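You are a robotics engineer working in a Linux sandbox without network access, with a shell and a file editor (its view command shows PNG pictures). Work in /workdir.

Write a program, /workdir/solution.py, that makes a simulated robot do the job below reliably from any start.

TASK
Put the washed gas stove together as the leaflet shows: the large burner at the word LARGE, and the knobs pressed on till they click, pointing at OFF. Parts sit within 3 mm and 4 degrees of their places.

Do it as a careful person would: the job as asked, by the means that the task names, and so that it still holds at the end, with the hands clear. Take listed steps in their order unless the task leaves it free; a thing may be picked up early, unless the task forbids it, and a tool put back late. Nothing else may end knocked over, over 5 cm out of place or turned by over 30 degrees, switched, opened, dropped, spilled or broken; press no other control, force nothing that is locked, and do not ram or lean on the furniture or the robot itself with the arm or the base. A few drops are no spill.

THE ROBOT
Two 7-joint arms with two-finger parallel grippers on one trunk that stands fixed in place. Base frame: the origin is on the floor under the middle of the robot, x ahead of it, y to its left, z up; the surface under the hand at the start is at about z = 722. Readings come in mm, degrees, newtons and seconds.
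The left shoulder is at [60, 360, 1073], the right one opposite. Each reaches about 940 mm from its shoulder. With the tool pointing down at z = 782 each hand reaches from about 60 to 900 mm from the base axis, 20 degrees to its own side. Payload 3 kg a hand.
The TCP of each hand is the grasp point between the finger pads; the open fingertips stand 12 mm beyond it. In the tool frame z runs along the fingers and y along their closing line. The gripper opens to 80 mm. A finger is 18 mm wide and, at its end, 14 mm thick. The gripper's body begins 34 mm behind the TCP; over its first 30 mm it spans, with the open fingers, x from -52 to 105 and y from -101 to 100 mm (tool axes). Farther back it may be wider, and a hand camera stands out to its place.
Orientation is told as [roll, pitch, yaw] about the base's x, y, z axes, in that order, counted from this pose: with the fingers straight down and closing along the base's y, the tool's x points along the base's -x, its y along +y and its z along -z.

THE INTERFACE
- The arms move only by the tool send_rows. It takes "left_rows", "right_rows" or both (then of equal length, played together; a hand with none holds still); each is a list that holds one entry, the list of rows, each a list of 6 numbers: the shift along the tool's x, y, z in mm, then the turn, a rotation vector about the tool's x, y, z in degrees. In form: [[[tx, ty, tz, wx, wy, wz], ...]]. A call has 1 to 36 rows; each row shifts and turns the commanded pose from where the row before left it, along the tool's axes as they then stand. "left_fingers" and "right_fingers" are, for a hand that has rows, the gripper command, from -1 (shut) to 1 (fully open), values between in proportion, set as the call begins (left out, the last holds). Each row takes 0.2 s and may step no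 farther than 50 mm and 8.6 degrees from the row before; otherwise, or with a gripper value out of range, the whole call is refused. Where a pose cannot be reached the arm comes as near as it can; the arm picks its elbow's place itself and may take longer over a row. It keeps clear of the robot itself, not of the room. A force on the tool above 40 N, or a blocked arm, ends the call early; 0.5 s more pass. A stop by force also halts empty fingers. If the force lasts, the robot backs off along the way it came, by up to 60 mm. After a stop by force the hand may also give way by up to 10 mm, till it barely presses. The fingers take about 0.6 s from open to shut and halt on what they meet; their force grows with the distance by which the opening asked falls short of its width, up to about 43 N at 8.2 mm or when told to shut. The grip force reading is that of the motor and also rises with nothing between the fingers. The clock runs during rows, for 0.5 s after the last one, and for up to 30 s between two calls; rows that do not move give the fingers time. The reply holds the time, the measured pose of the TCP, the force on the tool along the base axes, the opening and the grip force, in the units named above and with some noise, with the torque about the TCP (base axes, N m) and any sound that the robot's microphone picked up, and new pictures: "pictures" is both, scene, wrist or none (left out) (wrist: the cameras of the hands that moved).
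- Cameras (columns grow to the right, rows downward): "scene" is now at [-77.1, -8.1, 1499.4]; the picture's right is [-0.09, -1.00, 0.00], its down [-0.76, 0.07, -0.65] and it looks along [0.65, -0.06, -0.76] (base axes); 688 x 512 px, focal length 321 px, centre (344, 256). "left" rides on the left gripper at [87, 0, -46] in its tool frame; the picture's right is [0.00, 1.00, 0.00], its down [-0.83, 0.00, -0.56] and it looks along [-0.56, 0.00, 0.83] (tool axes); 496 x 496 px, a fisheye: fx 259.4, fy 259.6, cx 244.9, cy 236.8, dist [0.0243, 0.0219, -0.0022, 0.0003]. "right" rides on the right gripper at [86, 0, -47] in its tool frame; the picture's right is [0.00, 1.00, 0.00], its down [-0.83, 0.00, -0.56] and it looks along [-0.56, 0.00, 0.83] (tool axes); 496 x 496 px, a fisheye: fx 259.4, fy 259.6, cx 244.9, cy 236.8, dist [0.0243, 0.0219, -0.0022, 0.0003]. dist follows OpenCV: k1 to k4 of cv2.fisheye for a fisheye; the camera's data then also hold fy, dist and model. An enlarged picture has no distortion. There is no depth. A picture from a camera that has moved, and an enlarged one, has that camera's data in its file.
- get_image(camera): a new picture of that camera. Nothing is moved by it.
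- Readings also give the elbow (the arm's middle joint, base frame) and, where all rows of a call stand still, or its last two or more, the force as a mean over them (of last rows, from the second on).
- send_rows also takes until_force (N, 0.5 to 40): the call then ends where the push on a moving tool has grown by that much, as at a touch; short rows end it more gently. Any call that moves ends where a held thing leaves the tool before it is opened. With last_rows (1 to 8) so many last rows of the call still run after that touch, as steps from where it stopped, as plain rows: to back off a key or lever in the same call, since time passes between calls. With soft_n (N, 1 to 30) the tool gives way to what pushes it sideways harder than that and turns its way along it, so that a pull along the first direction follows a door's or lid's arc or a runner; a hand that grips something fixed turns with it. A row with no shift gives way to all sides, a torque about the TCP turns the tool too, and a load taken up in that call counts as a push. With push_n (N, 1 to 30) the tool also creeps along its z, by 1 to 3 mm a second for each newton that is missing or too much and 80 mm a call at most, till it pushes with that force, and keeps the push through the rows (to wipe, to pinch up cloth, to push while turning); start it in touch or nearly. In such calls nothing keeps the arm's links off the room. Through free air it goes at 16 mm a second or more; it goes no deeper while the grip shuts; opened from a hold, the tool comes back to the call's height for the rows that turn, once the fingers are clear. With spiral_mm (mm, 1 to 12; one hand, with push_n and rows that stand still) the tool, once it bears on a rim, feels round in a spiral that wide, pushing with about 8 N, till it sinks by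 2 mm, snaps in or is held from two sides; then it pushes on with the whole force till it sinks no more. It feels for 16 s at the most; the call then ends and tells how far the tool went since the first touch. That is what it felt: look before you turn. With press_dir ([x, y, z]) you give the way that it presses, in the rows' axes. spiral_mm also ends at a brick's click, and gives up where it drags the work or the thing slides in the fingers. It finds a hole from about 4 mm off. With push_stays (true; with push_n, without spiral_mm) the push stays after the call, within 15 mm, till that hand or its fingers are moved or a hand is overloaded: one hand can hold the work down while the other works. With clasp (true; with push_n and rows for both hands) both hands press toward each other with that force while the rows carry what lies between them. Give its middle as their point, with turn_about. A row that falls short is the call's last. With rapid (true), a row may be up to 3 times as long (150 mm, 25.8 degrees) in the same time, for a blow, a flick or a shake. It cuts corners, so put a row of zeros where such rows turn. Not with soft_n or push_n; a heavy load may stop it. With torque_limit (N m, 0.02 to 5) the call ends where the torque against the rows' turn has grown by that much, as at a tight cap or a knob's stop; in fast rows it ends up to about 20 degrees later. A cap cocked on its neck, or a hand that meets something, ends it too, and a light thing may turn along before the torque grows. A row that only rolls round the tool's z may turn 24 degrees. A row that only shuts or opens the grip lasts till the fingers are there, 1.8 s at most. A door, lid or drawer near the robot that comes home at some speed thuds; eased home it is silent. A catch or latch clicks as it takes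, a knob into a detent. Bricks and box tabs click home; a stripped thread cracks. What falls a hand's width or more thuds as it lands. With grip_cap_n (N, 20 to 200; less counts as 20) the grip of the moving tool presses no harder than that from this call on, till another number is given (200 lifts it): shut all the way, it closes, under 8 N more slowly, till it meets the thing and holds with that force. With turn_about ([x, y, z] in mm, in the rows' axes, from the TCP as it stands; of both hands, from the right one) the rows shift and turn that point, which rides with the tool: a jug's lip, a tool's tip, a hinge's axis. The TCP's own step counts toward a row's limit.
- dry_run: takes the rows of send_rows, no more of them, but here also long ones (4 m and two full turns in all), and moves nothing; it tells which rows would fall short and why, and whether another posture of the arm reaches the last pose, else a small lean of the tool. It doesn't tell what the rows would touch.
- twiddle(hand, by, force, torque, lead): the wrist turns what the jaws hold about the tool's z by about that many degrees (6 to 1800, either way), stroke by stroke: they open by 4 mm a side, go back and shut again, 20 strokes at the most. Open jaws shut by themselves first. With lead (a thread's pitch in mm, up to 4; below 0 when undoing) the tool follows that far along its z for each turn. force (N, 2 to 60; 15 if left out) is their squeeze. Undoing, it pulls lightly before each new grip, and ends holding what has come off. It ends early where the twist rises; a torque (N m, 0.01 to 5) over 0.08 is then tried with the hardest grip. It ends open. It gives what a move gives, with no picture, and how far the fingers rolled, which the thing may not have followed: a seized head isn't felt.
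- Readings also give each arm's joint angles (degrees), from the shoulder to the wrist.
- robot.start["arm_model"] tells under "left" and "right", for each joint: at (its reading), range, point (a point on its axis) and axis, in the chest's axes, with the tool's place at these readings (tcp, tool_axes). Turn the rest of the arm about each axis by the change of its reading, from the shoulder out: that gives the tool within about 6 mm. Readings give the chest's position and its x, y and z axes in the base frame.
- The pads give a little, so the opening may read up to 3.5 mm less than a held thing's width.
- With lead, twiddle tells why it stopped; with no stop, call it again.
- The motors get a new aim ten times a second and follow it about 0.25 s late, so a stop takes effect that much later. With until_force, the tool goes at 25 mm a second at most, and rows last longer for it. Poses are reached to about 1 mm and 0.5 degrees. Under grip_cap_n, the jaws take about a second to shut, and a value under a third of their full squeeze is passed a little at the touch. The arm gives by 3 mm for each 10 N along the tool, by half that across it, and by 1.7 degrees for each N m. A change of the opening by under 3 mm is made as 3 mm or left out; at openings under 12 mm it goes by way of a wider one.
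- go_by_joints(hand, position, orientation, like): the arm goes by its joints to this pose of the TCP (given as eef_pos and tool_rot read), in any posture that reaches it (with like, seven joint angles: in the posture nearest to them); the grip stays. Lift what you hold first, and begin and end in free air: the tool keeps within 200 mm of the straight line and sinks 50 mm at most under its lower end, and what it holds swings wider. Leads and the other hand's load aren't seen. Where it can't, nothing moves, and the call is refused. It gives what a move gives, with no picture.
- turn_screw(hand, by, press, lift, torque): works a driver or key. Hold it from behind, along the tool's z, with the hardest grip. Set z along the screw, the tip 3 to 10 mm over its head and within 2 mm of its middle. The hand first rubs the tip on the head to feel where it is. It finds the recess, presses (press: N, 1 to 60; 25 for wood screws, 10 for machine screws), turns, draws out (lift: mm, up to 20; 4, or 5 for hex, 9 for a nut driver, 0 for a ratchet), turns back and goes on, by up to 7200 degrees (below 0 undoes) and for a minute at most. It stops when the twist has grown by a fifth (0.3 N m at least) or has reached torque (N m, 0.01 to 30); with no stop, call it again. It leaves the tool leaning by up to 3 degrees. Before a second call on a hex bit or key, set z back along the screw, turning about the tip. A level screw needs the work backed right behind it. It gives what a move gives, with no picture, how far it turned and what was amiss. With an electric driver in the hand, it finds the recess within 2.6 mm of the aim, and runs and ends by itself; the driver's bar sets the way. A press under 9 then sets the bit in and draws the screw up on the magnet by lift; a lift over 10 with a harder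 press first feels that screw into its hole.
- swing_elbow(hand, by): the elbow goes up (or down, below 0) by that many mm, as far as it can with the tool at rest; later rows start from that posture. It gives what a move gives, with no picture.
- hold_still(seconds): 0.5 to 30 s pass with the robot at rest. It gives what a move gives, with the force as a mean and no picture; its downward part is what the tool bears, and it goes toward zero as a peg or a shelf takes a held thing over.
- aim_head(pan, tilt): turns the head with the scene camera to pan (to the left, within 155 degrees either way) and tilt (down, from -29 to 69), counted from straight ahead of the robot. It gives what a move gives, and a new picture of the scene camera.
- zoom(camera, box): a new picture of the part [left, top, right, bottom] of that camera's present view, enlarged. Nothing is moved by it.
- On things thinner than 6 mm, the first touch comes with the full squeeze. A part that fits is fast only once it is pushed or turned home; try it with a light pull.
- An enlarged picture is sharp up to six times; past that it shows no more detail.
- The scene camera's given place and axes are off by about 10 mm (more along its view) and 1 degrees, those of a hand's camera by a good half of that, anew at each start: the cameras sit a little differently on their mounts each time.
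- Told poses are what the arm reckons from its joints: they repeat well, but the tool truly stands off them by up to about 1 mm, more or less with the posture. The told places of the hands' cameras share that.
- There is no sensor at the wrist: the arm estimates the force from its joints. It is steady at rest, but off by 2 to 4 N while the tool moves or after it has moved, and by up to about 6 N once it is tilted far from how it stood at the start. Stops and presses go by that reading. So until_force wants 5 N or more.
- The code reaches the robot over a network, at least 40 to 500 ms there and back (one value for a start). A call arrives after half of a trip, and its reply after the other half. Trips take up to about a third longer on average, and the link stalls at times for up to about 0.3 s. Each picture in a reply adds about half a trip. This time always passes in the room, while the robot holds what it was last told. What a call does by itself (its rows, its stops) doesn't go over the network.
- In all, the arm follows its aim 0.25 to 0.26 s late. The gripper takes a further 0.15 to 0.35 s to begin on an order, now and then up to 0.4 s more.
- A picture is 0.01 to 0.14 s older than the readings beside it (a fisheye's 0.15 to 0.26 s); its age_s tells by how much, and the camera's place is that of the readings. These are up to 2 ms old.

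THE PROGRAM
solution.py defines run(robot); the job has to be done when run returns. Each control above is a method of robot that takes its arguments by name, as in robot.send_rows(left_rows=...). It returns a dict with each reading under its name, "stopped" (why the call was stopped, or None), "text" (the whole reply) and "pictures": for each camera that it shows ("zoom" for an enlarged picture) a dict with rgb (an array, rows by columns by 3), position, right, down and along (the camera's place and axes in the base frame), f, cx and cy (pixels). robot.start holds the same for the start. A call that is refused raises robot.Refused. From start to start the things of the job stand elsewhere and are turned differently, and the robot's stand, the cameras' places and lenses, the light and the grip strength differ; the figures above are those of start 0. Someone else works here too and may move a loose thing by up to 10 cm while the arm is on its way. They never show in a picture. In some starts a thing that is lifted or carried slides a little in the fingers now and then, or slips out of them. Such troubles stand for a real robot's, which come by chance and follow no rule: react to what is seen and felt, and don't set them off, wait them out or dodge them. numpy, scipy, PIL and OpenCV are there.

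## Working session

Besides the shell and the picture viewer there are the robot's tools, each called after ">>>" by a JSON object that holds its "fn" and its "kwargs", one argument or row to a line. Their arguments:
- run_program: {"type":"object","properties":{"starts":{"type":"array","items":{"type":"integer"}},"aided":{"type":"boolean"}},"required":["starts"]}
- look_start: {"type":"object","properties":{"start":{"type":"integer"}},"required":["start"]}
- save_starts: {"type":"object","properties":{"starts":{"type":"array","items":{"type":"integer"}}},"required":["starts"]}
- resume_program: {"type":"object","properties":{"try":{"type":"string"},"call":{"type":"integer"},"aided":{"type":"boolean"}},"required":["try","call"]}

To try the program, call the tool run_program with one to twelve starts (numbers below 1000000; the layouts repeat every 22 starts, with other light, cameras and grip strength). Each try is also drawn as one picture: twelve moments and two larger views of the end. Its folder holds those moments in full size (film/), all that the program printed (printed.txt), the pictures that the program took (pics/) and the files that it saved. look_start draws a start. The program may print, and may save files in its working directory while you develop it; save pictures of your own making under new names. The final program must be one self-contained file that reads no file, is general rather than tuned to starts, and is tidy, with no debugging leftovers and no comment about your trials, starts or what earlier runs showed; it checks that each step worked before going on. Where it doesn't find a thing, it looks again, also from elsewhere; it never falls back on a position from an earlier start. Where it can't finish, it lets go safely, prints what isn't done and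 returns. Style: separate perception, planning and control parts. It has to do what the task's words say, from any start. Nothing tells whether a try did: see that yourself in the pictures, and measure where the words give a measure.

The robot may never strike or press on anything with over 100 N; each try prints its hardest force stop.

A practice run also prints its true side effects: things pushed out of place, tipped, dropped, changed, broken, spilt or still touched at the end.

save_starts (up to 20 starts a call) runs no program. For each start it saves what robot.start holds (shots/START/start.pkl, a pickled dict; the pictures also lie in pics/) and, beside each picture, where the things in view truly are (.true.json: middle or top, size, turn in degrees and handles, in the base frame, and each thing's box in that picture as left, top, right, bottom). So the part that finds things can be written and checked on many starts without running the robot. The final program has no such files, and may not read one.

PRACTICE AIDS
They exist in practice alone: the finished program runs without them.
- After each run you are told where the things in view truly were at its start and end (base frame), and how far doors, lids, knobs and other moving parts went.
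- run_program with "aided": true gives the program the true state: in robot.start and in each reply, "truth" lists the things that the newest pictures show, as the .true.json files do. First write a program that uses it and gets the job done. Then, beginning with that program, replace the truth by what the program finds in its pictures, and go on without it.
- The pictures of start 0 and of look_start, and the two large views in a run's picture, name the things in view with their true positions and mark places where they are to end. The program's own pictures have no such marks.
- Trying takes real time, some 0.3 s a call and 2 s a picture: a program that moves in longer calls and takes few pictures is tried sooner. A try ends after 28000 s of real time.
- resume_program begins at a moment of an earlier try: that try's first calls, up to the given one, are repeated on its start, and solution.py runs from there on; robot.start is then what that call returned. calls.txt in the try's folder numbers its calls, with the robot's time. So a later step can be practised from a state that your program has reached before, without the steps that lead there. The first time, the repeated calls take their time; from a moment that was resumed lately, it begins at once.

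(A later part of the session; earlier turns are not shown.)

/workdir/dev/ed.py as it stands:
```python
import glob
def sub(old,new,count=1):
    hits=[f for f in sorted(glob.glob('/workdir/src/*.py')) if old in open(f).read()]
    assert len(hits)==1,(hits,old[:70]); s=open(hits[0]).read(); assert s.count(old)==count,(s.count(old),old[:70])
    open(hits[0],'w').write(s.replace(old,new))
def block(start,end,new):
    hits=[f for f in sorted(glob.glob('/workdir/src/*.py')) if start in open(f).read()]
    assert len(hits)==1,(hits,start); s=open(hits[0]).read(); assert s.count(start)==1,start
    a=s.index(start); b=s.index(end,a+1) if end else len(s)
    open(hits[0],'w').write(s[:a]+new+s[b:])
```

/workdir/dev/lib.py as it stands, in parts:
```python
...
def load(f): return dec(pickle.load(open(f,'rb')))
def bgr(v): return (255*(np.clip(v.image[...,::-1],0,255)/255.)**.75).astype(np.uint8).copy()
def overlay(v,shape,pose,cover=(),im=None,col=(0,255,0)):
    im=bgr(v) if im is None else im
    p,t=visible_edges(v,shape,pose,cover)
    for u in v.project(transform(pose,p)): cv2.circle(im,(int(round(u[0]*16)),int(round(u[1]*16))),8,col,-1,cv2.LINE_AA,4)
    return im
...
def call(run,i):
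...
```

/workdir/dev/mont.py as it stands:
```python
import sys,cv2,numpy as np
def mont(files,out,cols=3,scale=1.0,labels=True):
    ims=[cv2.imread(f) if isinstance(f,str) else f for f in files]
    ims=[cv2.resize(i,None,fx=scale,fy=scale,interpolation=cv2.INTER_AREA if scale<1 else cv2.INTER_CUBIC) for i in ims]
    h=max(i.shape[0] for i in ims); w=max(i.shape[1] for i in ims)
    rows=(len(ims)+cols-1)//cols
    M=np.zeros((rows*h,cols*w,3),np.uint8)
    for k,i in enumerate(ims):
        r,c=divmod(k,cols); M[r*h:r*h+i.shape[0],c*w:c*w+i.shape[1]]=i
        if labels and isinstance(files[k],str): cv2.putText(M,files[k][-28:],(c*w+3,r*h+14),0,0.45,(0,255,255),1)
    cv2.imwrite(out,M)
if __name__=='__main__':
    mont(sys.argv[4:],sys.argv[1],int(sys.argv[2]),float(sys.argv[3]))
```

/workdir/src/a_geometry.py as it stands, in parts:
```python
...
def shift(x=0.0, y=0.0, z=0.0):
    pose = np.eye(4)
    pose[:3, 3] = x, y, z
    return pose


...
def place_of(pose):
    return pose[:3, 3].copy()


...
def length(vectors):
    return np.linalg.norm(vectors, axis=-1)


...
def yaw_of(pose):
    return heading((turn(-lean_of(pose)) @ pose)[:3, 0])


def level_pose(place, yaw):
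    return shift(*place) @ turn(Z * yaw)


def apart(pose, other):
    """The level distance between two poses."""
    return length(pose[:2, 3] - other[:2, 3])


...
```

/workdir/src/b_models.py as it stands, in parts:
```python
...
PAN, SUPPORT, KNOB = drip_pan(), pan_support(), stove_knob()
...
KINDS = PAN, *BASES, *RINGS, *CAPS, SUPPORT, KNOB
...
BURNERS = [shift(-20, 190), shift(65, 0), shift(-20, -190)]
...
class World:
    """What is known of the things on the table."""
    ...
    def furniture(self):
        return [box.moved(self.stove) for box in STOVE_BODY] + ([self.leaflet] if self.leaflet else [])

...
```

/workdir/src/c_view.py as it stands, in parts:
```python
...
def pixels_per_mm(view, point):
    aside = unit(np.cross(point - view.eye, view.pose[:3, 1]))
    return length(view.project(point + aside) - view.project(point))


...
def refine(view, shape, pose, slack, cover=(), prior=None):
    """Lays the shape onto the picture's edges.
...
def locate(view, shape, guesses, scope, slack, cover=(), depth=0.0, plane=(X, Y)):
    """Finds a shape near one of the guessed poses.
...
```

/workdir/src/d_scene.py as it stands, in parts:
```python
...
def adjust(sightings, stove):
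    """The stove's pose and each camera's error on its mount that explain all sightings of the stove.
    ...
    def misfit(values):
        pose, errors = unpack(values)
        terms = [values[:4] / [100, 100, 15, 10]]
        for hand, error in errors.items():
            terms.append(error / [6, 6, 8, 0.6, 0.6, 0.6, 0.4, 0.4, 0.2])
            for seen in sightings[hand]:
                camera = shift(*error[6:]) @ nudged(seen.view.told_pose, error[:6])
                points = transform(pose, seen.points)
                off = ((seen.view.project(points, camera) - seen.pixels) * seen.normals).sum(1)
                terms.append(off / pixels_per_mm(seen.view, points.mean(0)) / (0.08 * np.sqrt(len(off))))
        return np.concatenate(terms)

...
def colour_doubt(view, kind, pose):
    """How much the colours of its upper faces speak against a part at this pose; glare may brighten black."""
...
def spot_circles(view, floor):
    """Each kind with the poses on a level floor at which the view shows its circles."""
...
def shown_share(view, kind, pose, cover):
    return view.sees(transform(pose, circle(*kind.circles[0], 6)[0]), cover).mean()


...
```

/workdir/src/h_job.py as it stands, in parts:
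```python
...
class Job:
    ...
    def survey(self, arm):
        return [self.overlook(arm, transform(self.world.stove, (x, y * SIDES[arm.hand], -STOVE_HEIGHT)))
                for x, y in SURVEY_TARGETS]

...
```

```bash
cd /workdir && f() { sed 's/  */ /g; s/the force on the tool changed.*/force/' | cut -c1-130; }; grep -A100 " 799.3 PLAN" runs/016_start11/trace.txt | head -13 | f; grep -A9 " 593.6 PLAN" runs/016_start8/trace.txt | tail -7 | f; grep -A10 " 621.1 PLAN" runs/016_start13/trace.txt | tail -8 | f; cd dev; python - <<'EOF'
from lib import *
ims=[]
v,W,p=call('016_start10',45); ims.append(overlay(v,p.kind.shape,p.pose)[100:348,120:368])
v,W,s,p=call('016_start10',31); ims.append(overlay(v,s.guide,W.stove@s.guide_local)[100:348,120:368])
ims=[cv2.resize(i,None,fx=2,fy=2,interpolation=cv2.INTER_CUBIC) for i in ims]
print(place_of(W.stove),[place_of(W.stove@b) for b in BURNERS])
for r,i,c in (('016_start18',65,(575,-413)),('016_start13',57,(789,-116))):
    vs,W=call(r,i); v=vs[0]; ims.append(bgr(v))
    for k,p in spot_circles(v,W.table):
        if k is SUPPORT and length(p[:2,3]-c)<20: print(k.name,place_of(p),shown_share(v,k,p,W.furniture()),colour_doubt(v,k,p))
    print(shown_share(v,SUPPORT,shift(*c,W.table),[]))
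mont(ims,'m0.png',4,0.8)
EOF
```

```text
 799.3 PLAN right knob [ 583.9 -536.9 710.7] pitch 0 cost 23 left spindle
 806.4 #80 take_stock 1 seen; lost [] moved []
 825.4 #81 fit_held 0.96+0.79 [ 1.5 0.1 -1.9][-0.3 -1.5 -0. ]
 825.4 #82 fit_guide 0.91+0.71 [-0.3 0.4 -0. ]
 831.2 >> stopped in row 6 (right hand): force
 831.2 at [427.6, 106.3, 825.6] [-0.4, 1.3, 172.8] F [2.9, -2.3, 2.0] o 11.2
 834.2 #83 fit_held 0.94+0.76 [ 0.2 -0.1 -0.6][-0.1 -0.3 0.1]
 834.2 #84 fit_guide 0.91+0.75 [-0.3 0.2 0. ]
 839.8 >> stopped in row 5 (right hand): force
 839.8 at [427.3, 106.6, 825.7] [-0.2, 1.8, 173.1] F [-1.5, -1.3, 1.2] o 11.2
 842.7 #85 fit_held 0.96+0.70 [-0.4 -0.2 0.4][-0.1 0.6 0.1]
 842.7 #86 fit_guide 0.88+0.74 [-0.2 0.4 -0. ]
 848.5 >> stopped in row 6 (right hand): force
 613.7 #67 fit_guide 0.91+0.66 [ 0.2 -0.5 0. ]
 618.2 >> stopped in row 6 (right hand): force
 618.2 at [358.5, -140.4, 842.5] [0.0, -0.8, 1.8] F [-3.1, -1.1, 4.9] o 11.4
 620.8 #68 fit_held 0.99+0.75 [0.1 0.2 0.1][ 0.3 0.1 -0. ]
 620.8 #69 fit_guide 0.95+0.70 [-0. -0.5 0. ]
 626.1 >> stopped in row 8 (right hand): force
 626.1 at [357.9, -140.3, 831.6] [0.5, -0.6, 1.8] F [0.1, -0.2, 2.8] o 11.4
 638.6 #73 fit_guide 0.84+0.66 [-1. -0.7 -0. ]
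 646.3 >> heard: snap
 646.3 at [365.5, 286.0, 814.6] [0.4, 0.1, -0.1] F [-4.1, -13.9, 30.7] o 11.3
 647.5 at [365.4, 285.9, 814.6] [0.5, 0.0, -0.1] F [-0.1, -5.2, 14.2] o 11.3
 651.1 SETBACK the right arm fell short of its aim
 662.7 #74 take_stock 0 seen; lost ['knob'] moved []
 673.4 #75 take_stock 0 seen; lost ['knob'] moved []
 690.5 #76 take_stock 1 seen; lost ['knob'] moved []
[488.13 111.31 792.12] [array([477.57, 302.07, 792.12]), array([553.05, 108.09, 792.12]), array([458.73, -77.46, 792.12])]
pan support [ 566.39 -422.52  720.8 ] 1.0 0.0
1.0
pan support [ 784.65 -128.26  712.56] 1.0 0.35
0.9315068493150684
```

View /workdir/dev/m0.png

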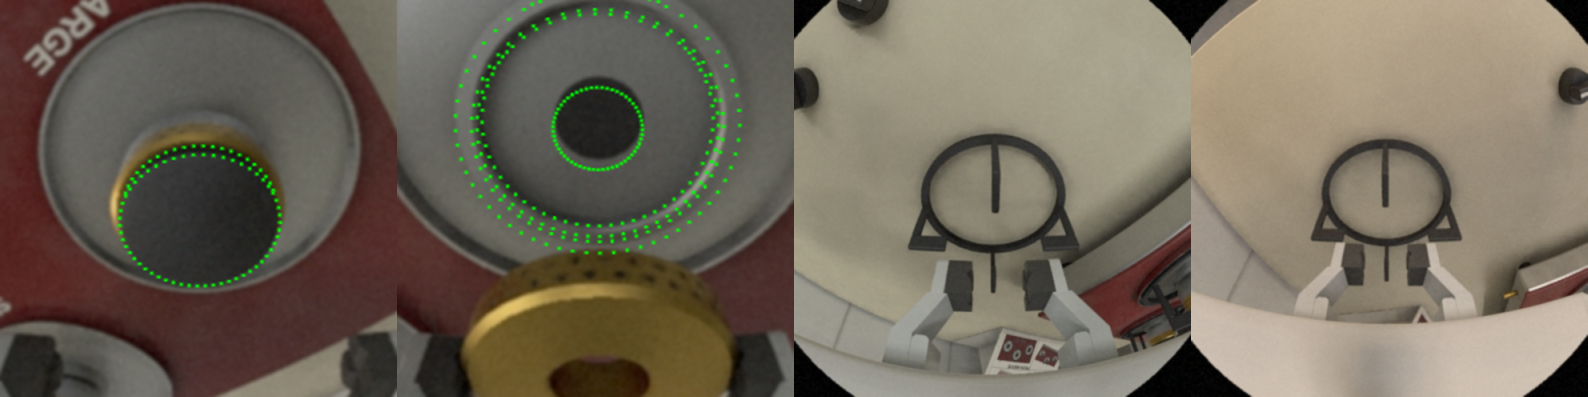

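```bash
cd /workdir/dev && python - <<'EOF'
from ed import *
sub("terms.append(off / pixels_per_mm(seen.view, points.mean(0)) / (0.08 * np.sqrt(len(off))))","terms.append(off / (0.06 * pixels_per_mm(seen.view, points.mean(0)) + 0.08) / np.sqrt(len(off)))")
EOF
cat > cal.py <<'EOF'
from lib import *
def score(d,W):
    E=[]
    for v in d['views']:
        v.edge_fields={}
        for t in d['truth']:
            k=[k for k in KINDS if t['name'].endswith(k.name)][0]; p=level_pose((*t['centre'][:2],W.table),t['yaw']+(45 if k is SUPPORT else 90))
            if pixels_per_mm(v,place_of(p))>0.58 and shown_share(v,k,p,W.furniture())>0.9:
                E.append(apart(locate(v,k.shape,[p],4,(10,10,0,0,0,0)).pose,p))
    return np.sqrt(np.mean(np.square(E))).round(2)
for f in sorted(glob.glob('/workdir/runs/01[23]*/survey.pkl')):
    d=load(f); W=World(d['stove']); S=d['S']; a=score(d,W); ag=[]
    for it in range(2):
        S2={h:list(S[h]) for h in S}; ag=[]
        for i,v in enumerate(d['views']):
            s=refine(v,eval(sys.argv[1]),W.stove,(5,5,2,0.3,0.3,1)); ag.append(round(s.agreement,2))
            if s.agreement>0.4: S2['left' if i<3 else 'right'].append(s)
        W.stove,err=adjust(S2,W.stove)
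        for i,v in enumerate(d['views']): v.pose=v.told_pose@err['left' if i<3 else 'right']
    print(f[14:26],a,score(d,W),ag,place_of(W.stove)-place_of(d['stove']),round(yaw_of(W.stove)-yaw_of(d['stove']),2),round(W.table-np.mean([t['centre'][2]-[k for k in KINDS if t['name'].endswith(k.name)][0].height/2 for t in d['truth']]),2))
EOF
python cal.py STOVE; python cal.py STOVE_FITTINGS
```

```text
012_start0/s 1.07 1.84 [0.89, 1.0, 0.64, 0.85, 0.95, 0.76] [ 0.06 -0.48 -0.08] -0.29 -0.04
013_start1/s 1.23 2.86 [0.76, 1.0, 0.64, 0.82, 0.83, 0.68] [-0.01 -0.43 -0.27] -0.22 -0.66
013_start13/ 0.81 2.19 [0.79, 0.95, 0.67, 0.83, 1.0, 0.67] [-0.14  0.11 -0.54] 0.03 -0.73
013_start14/ 0.88 1.2 [0.85, 0.87, 0.73, 0.85, 0.99, 0.63] [0.06 0.22 0.09] 0.14 0.75
013_start15/ 1.33 2.51 [0.84, 0.73, 0.66, 0.84, 1.0, 0.67] [-0.05  0.   -0.1 ] -0.0 -0.42
013_start2/s 1.52 1.78 [0.85, 1.0, 0.66, 0.83, 0.99, 0.73] [ 0.16 -0.42 -0.12] -0.34 -0.0
013_start8/s 0.95 2.58 [0.87, 1.0, 0.65, 0.83, 1.0, 0.67] [ 0.01 -0.51 -0.19] -0.31 0.12
012_start0/s 1.07 0.63 [0.81, 0.0, 0.72, 0.82, 0.0, 0.77] [ 0.01 -0.42  0.08] -0.26 0.12
013_start1/s 1.23 0.92 [0.69, 0.0, 0.63, 0.73, 0.77, 0.75] [ 0.05 -0.44 -0.08] -0.26 -0.47
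013_start13/ 0.81 0.91 [0.76, 0.56, 0.73, 0.75, 0.0, 0.75] [-0.01  0.14  0.03] 0.1 -0.17
013_start14/ 0.88 0.72 [0.81, 0.86, 0.74, 0.7, 0.0, 0.73] [0.01 0.11 0.1 ] 0.07 0.75
013_start15/ 1.33 1.3 [0.78, 0.74, 0.73, 0.67, 0.0, 0.73] [0.02 0.11 0.07] 0.08 -0.25
013_start2/s 1.52 0.93 [0.85, 0.0, 0.72, 0.71, 0.0, 0.74] [ 0.14 -0.42  0.06] -0.3 0.18
013_start8/s 0.95 0.77 [0.77, 0.0, 0.73, 0.75, 0.0, 0.76] [ 0.01 -0.32  0.08] -0.2 0.39
```

```bash
cd /workdir && ls && wc -l src/*.py && cat src/a_geometry.py src/b_models.py
```

```text
dev
pics
runs
shots
solution.py
src
start0
trace.txt
  239 src/a_geometry.py
  218 src/b_models.py
  208 src/c_view.py
  216 src/d_scene.py
  305 src/e_plan.py
  194 src/g_control.py
  191 src/h_job.py
 1571 total
"""Puts the gas stove together in the order of its leaflet.

Lengths are in mm, angles in degrees, poses are 4 x 4 matrices in the base frame.
The file has five parts: geometry and models, perception, planning, control, and the job.
"""
import functools
import itertools
from dataclasses import dataclass, field, replace

import cv2
import numpy as np
from scipy.optimize import least_squares
from scipy.spatial.transform import Rotation

# ======================================================================================
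# Geometry
# ======================================================================================

X, Y, Z = np.eye(3)
TOOL_DOWN = np.diag([-1.0, 1.0, -1.0, 1.0])


def shift(x=0.0, y=0.0, z=0.0):
    pose = np.eye(4)
    pose[:3, 3] = x, y, z
    return pose


def turn(vector):
    pose = np.eye(4)
    pose[:3, :3] = cv2.Rodrigues(np.radians(np.asarray(vector, float)))[0]
    return pose


def turn_vector(pose):
    return Rotation.from_matrix(pose[:3, :3]).as_rotvec(degrees=True)


def inverse(pose):
    return np.linalg.inv(pose)


def place_of(pose):
    return pose[:3, 3].copy()


def transform(pose, points):
    return np.asarray(points, float) @ pose[:3, :3].T + pose[:3, 3]


def nudged(pose, change):
    """The pose shifted along and turned about its own axes."""
    return pose @ shift(*change[:3]) @ turn(change[3:])


def length(vectors):
    return np.linalg.norm(vectors, axis=-1)


def unit(vectors):
    return vectors / np.maximum(length(vectors), 1e-9)[..., None]


def wrapped(angle, period=360.0):
    return (angle + period / 2) % period - period / 2


def heading(vector):
    return np.degrees(np.arctan2(vector[1], vector[0]))


def direction(angle):
    angle = np.radians(angle)
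    return np.stack([np.cos(angle), np.sin(angle), np.zeros_like(angle)], -1)


def lean_of(pose):
    """The level rotation vector that takes the vertical to the pose's z axis."""
    axis = np.cross(Z, pose[:3, 2])
    return unit(axis) * np.degrees(np.arctan2(length(axis), pose[2, 2]))


def tilt_of(pose):
    return np.degrees(np.arccos(np.clip(pose[2, 2], -1, 1)))


def yaw_of(pose):
    return heading((turn(-lean_of(pose)) @ pose)[:3, 0])


def level_pose(place, yaw):
    return shift(*place) @ turn(Z * yaw)


def apart(pose, other):
    """The level distance between two poses."""
    return length(pose[:2, 3] - other[:2, 3])


def span(half, step):
    count = int(np.ceil(half / step - 1e-9))
    return np.arange(-count, count + 1) * step


class Box:
    def __init__(self, low, high, pose=np.eye(4)):
        low, high = np.array(low, float), np.array(high, float)
        self.half = np.abs(high - low) / 2
        self.pose = pose @ shift(*(low + high) / 2)
        self.to_local = inverse(self.pose)
        self.size = length(self.half)

    def moved(self, pose):
        return Box(-self.half, self.half, pose @ self.pose)

    def distance(self, points):
        beyond = np.abs(transform(self.to_local, points)) - self.half
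        return length(np.maximum(beyond, 0)) + np.minimum(beyond.max(-1), 0)

    def first_hit(self, eye, points):
        """Where each ray from the eye meets the box: 1 at its point, infinite for a miss."""
        start = transform(self.to_local, eye)
        rays = transform(self.to_local, points) - start + 1e-9
        bounds = np.stack([(-self.half - start) / rays, (self.half - start) / rays])
        enter, leave = bounds.min(0).max(-1), bounds.max(0).min(-1)
        return np.where((enter < leave) & (enter > 0), enter, np.inf)

    def edges(self):
        corners = np.array(list(itertools.product((-1, 1), repeat=3)))
        return [transform(self.pose, np.array(pair) * self.half)
                for pair in itertools.combinations(corners, 2) if (pair[0] != pair[1]).sum() == 1]

    def skin(self, step):
        """Points spread over the faces."""
        axes = [np.linspace(-half, half, int(np.ceil(2 * half / step)) + 1) for half in self.half]
        points = np.stack(np.meshgrid(*axes), -1).reshape(-1, 3)
        return transform(self.pose, points[np.isclose(np.abs(points), self.half).any(1)])


class Drum:
    """A cylinder or tube about the z axis of a pose."""

    def __init__(self, radius, low, high, pose=np.eye(4), bore=0.0):
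        self.radius, self.low, self.high, self.pose, self.bore = radius, low, high, pose, bore
        self.to_local = inverse(pose)
        self.size = np.hypot(radius, max(-low, high))

    def moved(self, pose):
        return Drum(self.radius, self.low, self.high, pose @ self.pose, self.bore)

    def distance(self, points):
        local = transform(self.to_local, points)
        radius = length(local[..., :2])
        across = np.maximum(radius - self.radius, self.bore - radius if self.bore else -np.inf)
        along = np.maximum(self.low - local[..., 2], local[..., 2] - self.high)
        inside = np.minimum(np.maximum(across, along), 0)
        return np.hypot(np.maximum(across, 0), np.maximum(along, 0)) + inside

    def skin(self, step):
        """Points spread over the wall and the lower face."""
        heights = np.linspace(self.low, self.high, int(np.ceil((self.high - self.low) / step)) + 1)
        rims = [(self.radius, height) for height in heights]
        rims += [(radius, self.low) for radius in np.arange(self.bore or step, self.radius, step)]
        return transform(self.pose, np.vstack([circle(*rim, step)[0] for rim in rims]))


class Lathe:
    """A surface of revolution about the z axis of a pose, from (radius, height) corners."""

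    def __init__(self, profile, pose=np.eye(4)):
        self.profile, self.pose = np.array(profile, float), pose
        self.to_local = inverse(pose)

    def moved(self, pose):
        return Lathe(self.profile, pose @ self.pose)

    def first_hit(self, eye, points):
        """Where each ray from the eye meets the surface: 1 at its point, infinite for a miss."""
        start = transform(self.to_local, eye)
        rays = transform(self.to_local, points) - start + 1e-9
        (radius, height), (widening, rise) = self.profile[:-1].T, np.diff(self.profile, axis=0).T
        first, onward = (height - start[2]) / rays[:, 2:], rise / rays[:, 2:]
        at = start[:2] + first[..., None] * rays[:, None, :2]
        way = onward[..., None] * rays[:, None, :2]
        square = (way ** 2).sum(-1) - widening ** 2 + 1e-12
        linear = (at * way).sum(-1) - radius * widening
        root = linear ** 2 - square * ((at ** 2).sum(-1) - radius ** 2)
        share = (np.array([-1, 1])[:, None, None] * np.sqrt(np.abs(root)) - linear) / square
        hit = first + share * onward
        return np.where((root > 0) & (share >= 0) & (share <= 1) & (hit > 0), hit, np.inf).min((0, 2))


def circle(radius, height, step):
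    """Points and tangents along a level circle."""
    angles = np.linspace(0, 360, max(12, int(2 * np.pi * radius / step)), endpoint=False)
    return direction(angles) * radius + Z * height, direction(angles + 90)


def stroke(start, end, step):
    """Points and tangents along a straight edge, short of its corners."""
    start, end = np.array(start, float), np.array(end, float)
    shares = np.linspace(0.2, 0.8, max(2, int(0.6 * length(end - start) / step) + 1))
    return start + np.outer(shares, end - start), np.tile(unit(end - start), (len(shares), 1))


def first_hit(solids, eye, points):
    hits = [solid.first_hit(eye, points) for solid in solids]
    return np.min(hits, axis=0) if hits else np.full(len(points), np.inf)


def clearance(points, solids, ample=40.0):
    """The least distance from the points to the solids, up to an ample one."""
    middle = points.mean(0)
    reach = length(points - middle).max() + ample
    return min([ample, *(solid.distance(points).min() for solid in solids
                         if length(solid.pose[:3, 3] - middle) < reach + solid.size)])


class Shape:
    """What a camera can see of a thing: its edges, and the solids that may hide them.

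    Of a black thing only the outline counts.
    """

    def __init__(self, edges, solids, black=False):
        self.points = np.vstack([points for points, _ in edges])
        self.tangents = np.vstack([tangents for _, tangents in edges])
        self.solids, self.black = solids, black

    def moved(self, pose):
        edge = transform(pose, self.points), self.tangents @ pose[:3, :3].T
        return Shape([edge], [solid.moved(pose) for solid in self.solids], self.black)


def joined(shapes):
    return Shape([(shape.points, shape.tangents) for shape in shapes],
                 [solid for shape in shapes for solid in shape.solids])


# ======================================================================================
# Models of the parts, the stove and the hands
# ======================================================================================


def round_shape(profile, rims, black=False):
    """A turned thing; rims are the corners of its profile that show as edges."""
    edges = [circle(*profile[rim], np.clip(profile[rim][0] / 9, 0.8, 6)) for rim in rims]
    return Shape(edges, [Lathe(profile)], black)


def polygon_edges(corners, step):
    return [stroke(corners[index - 1], corner, step) for index, corner in enumerate(corners)]


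@dataclass(eq=False)
class Kind:
    """A sort of part. Its frame lies in the middle of its foot, with z up."""
    name: str
    shape: Shape
    radius: float
    height: float
    circles: list           # (radius, height) of the circles by which it is spotted
    colour: str
    face: tuple             # (radius, height) of a circle that shows the colour
    grip_width: float
    grip_floor: float       # height of the fingertips in the grip
    seat_height: float      # height of its foot over the stove top once it is in place
    engagement: float       # length of the last stretch down, along which it is guided
    symmetry: float = 0.0   # the turn after which it is the same again; 0 if it is round
    solids: list = None

    def __post_init__(self):
        self.solids = self.solids or [Drum(self.radius, 0, self.height)]
        self.skin = np.vstack([solid.skin(10) for solid in self.solids])


def drip_pan():
    profile = [(72.6, 0), (76.5, 9), (74.5, 9), (72.5, 3), (27, 3), (27, 14), (21.6, 14), (21.6, 1.2),
               (22.8, 0), (72.6, 0)]
    solids = [Drum(76.5, 0, 9, bore=72.5), Drum(73, 0, 3), Drum(27, 0, 14)]
    return Kind("drip pan", round_shape(profile, range(1, 8)), 76.5, 14, [(75.5, 9), (21.6, 15)],
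                "steel", (50, 3), grip_width=53, grip_floor=4.5, seat_height=0, engagement=16,
                solids=solids)


def burner_base(size, radius):
    profile = [(0, 0), (15, 0), (15, 14), (radius - 5, 14), (radius, 21), (radius, 33), (radius - 4.05, 33),
               (radius - 5.05, 32), (radius - 5.05, 27), (11, 27.2), (0, 27.2)]
    return Kind(f"{size} burner base", round_shape(profile, range(4, 10)), radius, 33,
                [(radius, 33), (radius - 5, 33), (11, 27)], "steel", (16, 27),
                grip_width=2 * radius, grip_floor=19, seat_height=2, engagement=14)


def flame_ring(size, radius):
    profile = [(12.5, 0), (radius - 5.7, 0), (radius - 5.7, 5), (radius, 5), (radius, 15.1),
               (radius - 1.9, 17), (13.5, 17), (12.5, 16), (12.5, 0)]
    return Kind(f"{size} flame ring", round_shape(profile, range(3, 9)), radius, 17,
                [(radius, 15), (12.5, 15)], "brass", (19, 17),
                grip_width=2 * radius, grip_floor=6, seat_height=30, engagement=5,
                solids=[Drum(radius, 0, 17, bore=12.5)])


def burner_cap(size, radius):
    profile = [(0, 0), (11.7, 0), (11.7, 8), (radius, 8), (radius, 15.1), (radius - 4, 16.5), (0, 16.5)]
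    return Kind(f"{size} burner cap", round_shape(profile, (3, 4)), radius, 16.5, [(radius, 15)],
                "black", (radius - 5, 16), grip_width=2 * radius, grip_floor=7.5, seat_height=39,
                engagement=8)


def pan_support():
    ring = round_shape([(70, 0), (70, 9), (63.4, 9), (63.4, 0), (70, 0)], range(4))
    prongs = [Box(low, high, turn(Z * angle)) for angle in (0, 90, 180, 270)
              for low, high in (((38.4, -2.3, 46.5), (68.3, 2.3, 62)), ((61.8, -2.3, 8), (68.3, 2.3, 48)))]
    edges = [stroke(*ends, 4) for prong in prongs for ends in prong.edges() if length(ends[1] - ends[0]) > 8]
    shape = Shape([(ring.points, ring.tangents), *edges], [*ring.solids, *prongs], black=True)
    return Kind("pan support", shape, 70, 62, [(70, 5), (63.4, 5)], "black", (66.7, 8), grip_width=5,
                grip_floor=45, seat_height=3, engagement=6, symmetry=90,
                solids=[Drum(70, 0, 9, bore=63.4), *prongs])


def stove_knob():
    """The knob's white mark points along x."""
    body = round_shape([(0, 0), (19, 0), (19, 7), (16.9, 15), (0, 15)], (1, 3))
    mark = polygon_edges([(2.2, -1.7, 29.3), (15.9, -1.7, 29.3), (15.9, 1.7, 29.3), (2.2, 1.7, 29.3)], 0.6)
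    ridges = [stroke((-17, side, 28.6), (17, side, 28.6), 2) for side in (-5.8, 5.8)]
    shape = Shape([(body.points, body.tangents), *mark, *ridges],
                  [*body.solids, Box((-16.8, -5.8, 15), (16.8, 5.8, 28.6))])
    return Kind("knob", shape, 19, 29, [(18.3, 9)], "black", (12, 15), grip_width=12, grip_floor=17,
                seat_height=2, engagement=14, symmetry=360)


PAN, SUPPORT, KNOB = drip_pan(), pan_support(), stove_knob()
BASES = burner_base("large", 34), burner_base("small", 27)
RINGS = flame_ring("large", 34), flame_ring("small", 27)
CAPS = burner_cap("large", 30), burner_cap("small", 23)
KINDS = PAN, *BASES, *RINGS, *CAPS, SUPPORT, KNOB

# The stove's frame lies in the middle of its top; x leads from the knobs to their OFF marks.
STOVE_HEIGHT = 72.0
STOVE_HALF = np.array([154.0, 279.0])
STOVE_BODY = [Box((*-STOVE_HALF, -STOVE_HEIGHT), (*STOVE_HALF, 0)), Box((150, -250, -55), (185, -215, -25))]
BURNERS = [shift(-20, 190), shift(65, 0), shift(-20, -190)]
BURNER_WORDS = [burner @ shift(-86.5) for burner in BURNERS]
SPINDLES = [shift(-112, 65), shift(-112, 0), shift(-112, -65)]
SOCKET = round_shape([(21, 0), (21, 15), (20, 16), (16.9, 16), (15.7, 14.8), (15.7, 0.3), (0, 0.3)], range(5))
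SPINDLE = joined([round_shape([(12, 0), (11, 2), (3, 2), (3, 15), (2, 16), (0, 16)], (1, 3)),
                  Shape(polygon_edges([(21.6, 0, 0.4), (28.4, 3.3, 0.4), (28.4, -3.3, 0.4)], 0.5), [])])
STOVE_FITTINGS = joined([SOCKET.moved(pose) for pose in BURNERS] + [SPINDLE.moved(pose) for pose in SPINDLES])
STOVE_CORNERS = [(*(STOVE_HALF * signs), 0) for signs in ((1, 1), (1, -1), (-1, -1), (-1, 1))]
STOVE = joined([STOVE_FITTINGS, Shape(polygon_edges(STOVE_CORNERS, 1.5), [])])
ROUGH_TABLE_HEIGHT = 722.0

LEAFLET_LEAN = 30.0
LEAFLET = Box((0, -215, -40), (315, 215, 0))

SHOULDERS = {"left": np.array([60.0, 360.0, 1073.0]), "right": np.array([60.0, -360.0, 1073.0])}
SIDES = {"left": 1, "right": -1}
FULL_OPENING = 80.0
FINGERTIP = 12.0
HAND_BODY = [Box((-18, -102, -110), (18, 102, -34)), Box((-53, -17, -83), (-18, 17, -45)),
             Box((-14, -14, -14), (14, 14, 14), shift(92, 0, -65) @ turn(-34 * Y))]


def finger_boxes(opening):
    gap = opening / 2
    return [Box((-half, side * (gap + inner), back), (half, side * (gap + outer), front))
            for side in (-1, 1)
            for half, inner, outer, back, front in ((9, 0, 14, -6, FINGERTIP), (10, 8, 20, -15, -6),
                                                    (11, 12, 26, -34, -15))]


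@dataclass(eq=False)
class Part:
    kind: Kind
    pose: np.ndarray = None     # where it was last known to be
    lost: bool = True

    def solids(self):
        return [solid.moved(self.pose) for solid in self.kind.solids]


@dataclass(eq=False)
class Seat:
    """A place on the stove for one part, with the thing that guides the part there."""
    kind: Kind
    name: str
    local: np.ndarray           # the part's pose in the stove's frame
    guide: Shape
    guide_local: np.ndarray
    below: "Seat" = None        # the seat that has to be filled first
    part: Part = None


def leaflet_steps(large_burner):
    """The seats of each step of the leaflet."""
    names = "left", "middle", "right"
    steps, below = [], [None] * 3
    for sizes in ((PAN, PAN), BASES, RINGS, CAPS, (SUPPORT, SUPPORT)):
        step = []
        for index, burner in enumerate(BURNERS):
            kind = sizes[index != large_burner]
            local = burner @ level_pose(Z * kind.seat_height, 45 if kind is SUPPORT else 0)
            if sizes in (RINGS, CAPS):
                guide = below[index].kind.shape, below[index].local
            else:
                guide = PAN.shape if kind is SUPPORT else SOCKET, burner
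            step.append(Seat(kind, f"{names[index]} burner", local, *guide, below[index]))
        steps.append(step)
        below = step
    steps.append([Seat(KNOB, f"{name} spindle", spindle @ shift(z=KNOB.seat_height), SPINDLE, spindle)
                  for name, spindle in zip(names, SPINDLES)])
    return steps


@dataclass
class World:
    """What is known of the things on the table."""
    stove: np.ndarray = None
    leaflet: Box = None
    parts: list = field(default_factory=list)
    seats: list = field(default_factory=list)
    extent: np.ndarray = None   # an outline within which there is table

    @property
    def table(self):
        return self.stove[2, 3] - STOVE_HEIGHT

    def top(self, *parts):
        """The height of the tallest thing, the leaflet and the given parts aside."""
        return max([self.stove[2, 3] + 16, *(part.pose[2, 3] + part.kind.height for part in self.others(*parts))])

    def floor_under(self, place):
        on_stove = (np.abs(transform(inverse(self.stove), place)[:2]) < STOVE_HALF).all()
        return self.stove[2, 3] if on_stove else self.table

    def loose_parts(self):
        return [part for part in self.parts if all(seat.part is not part for seat in self.seats)]

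    def furniture(self):
        return [box.moved(self.stove) for box in STOVE_BODY] + ([self.leaflet] if self.leaflet else [])

    def others(self, *parts):
        return [other for other in self.parts if other not in parts and other.pose is not None]

    def obstacles(self, *parts):
        """Everything on the table but the given parts."""
        fittings = [Drum(21, -16, 16, self.stove @ pose) for pose in BURNERS]
        fittings += [Drum(12, -16, 16, self.stove @ pose) for pose in SPINDLES]
        return self.furniture() + fittings + [solid for other in self.others(*parts) for solid in other.solids()]

    def cover(self, pose, part=None):
        """What may hide something at the pose from a camera."""
        near = [other for other in self.others(part) if apart(other.pose, pose) < other.kind.radius + 110]
        return self.furniture() + [solid.moved(other.pose) for other in near
                                   for solid in other.kind.shape.solids]
```

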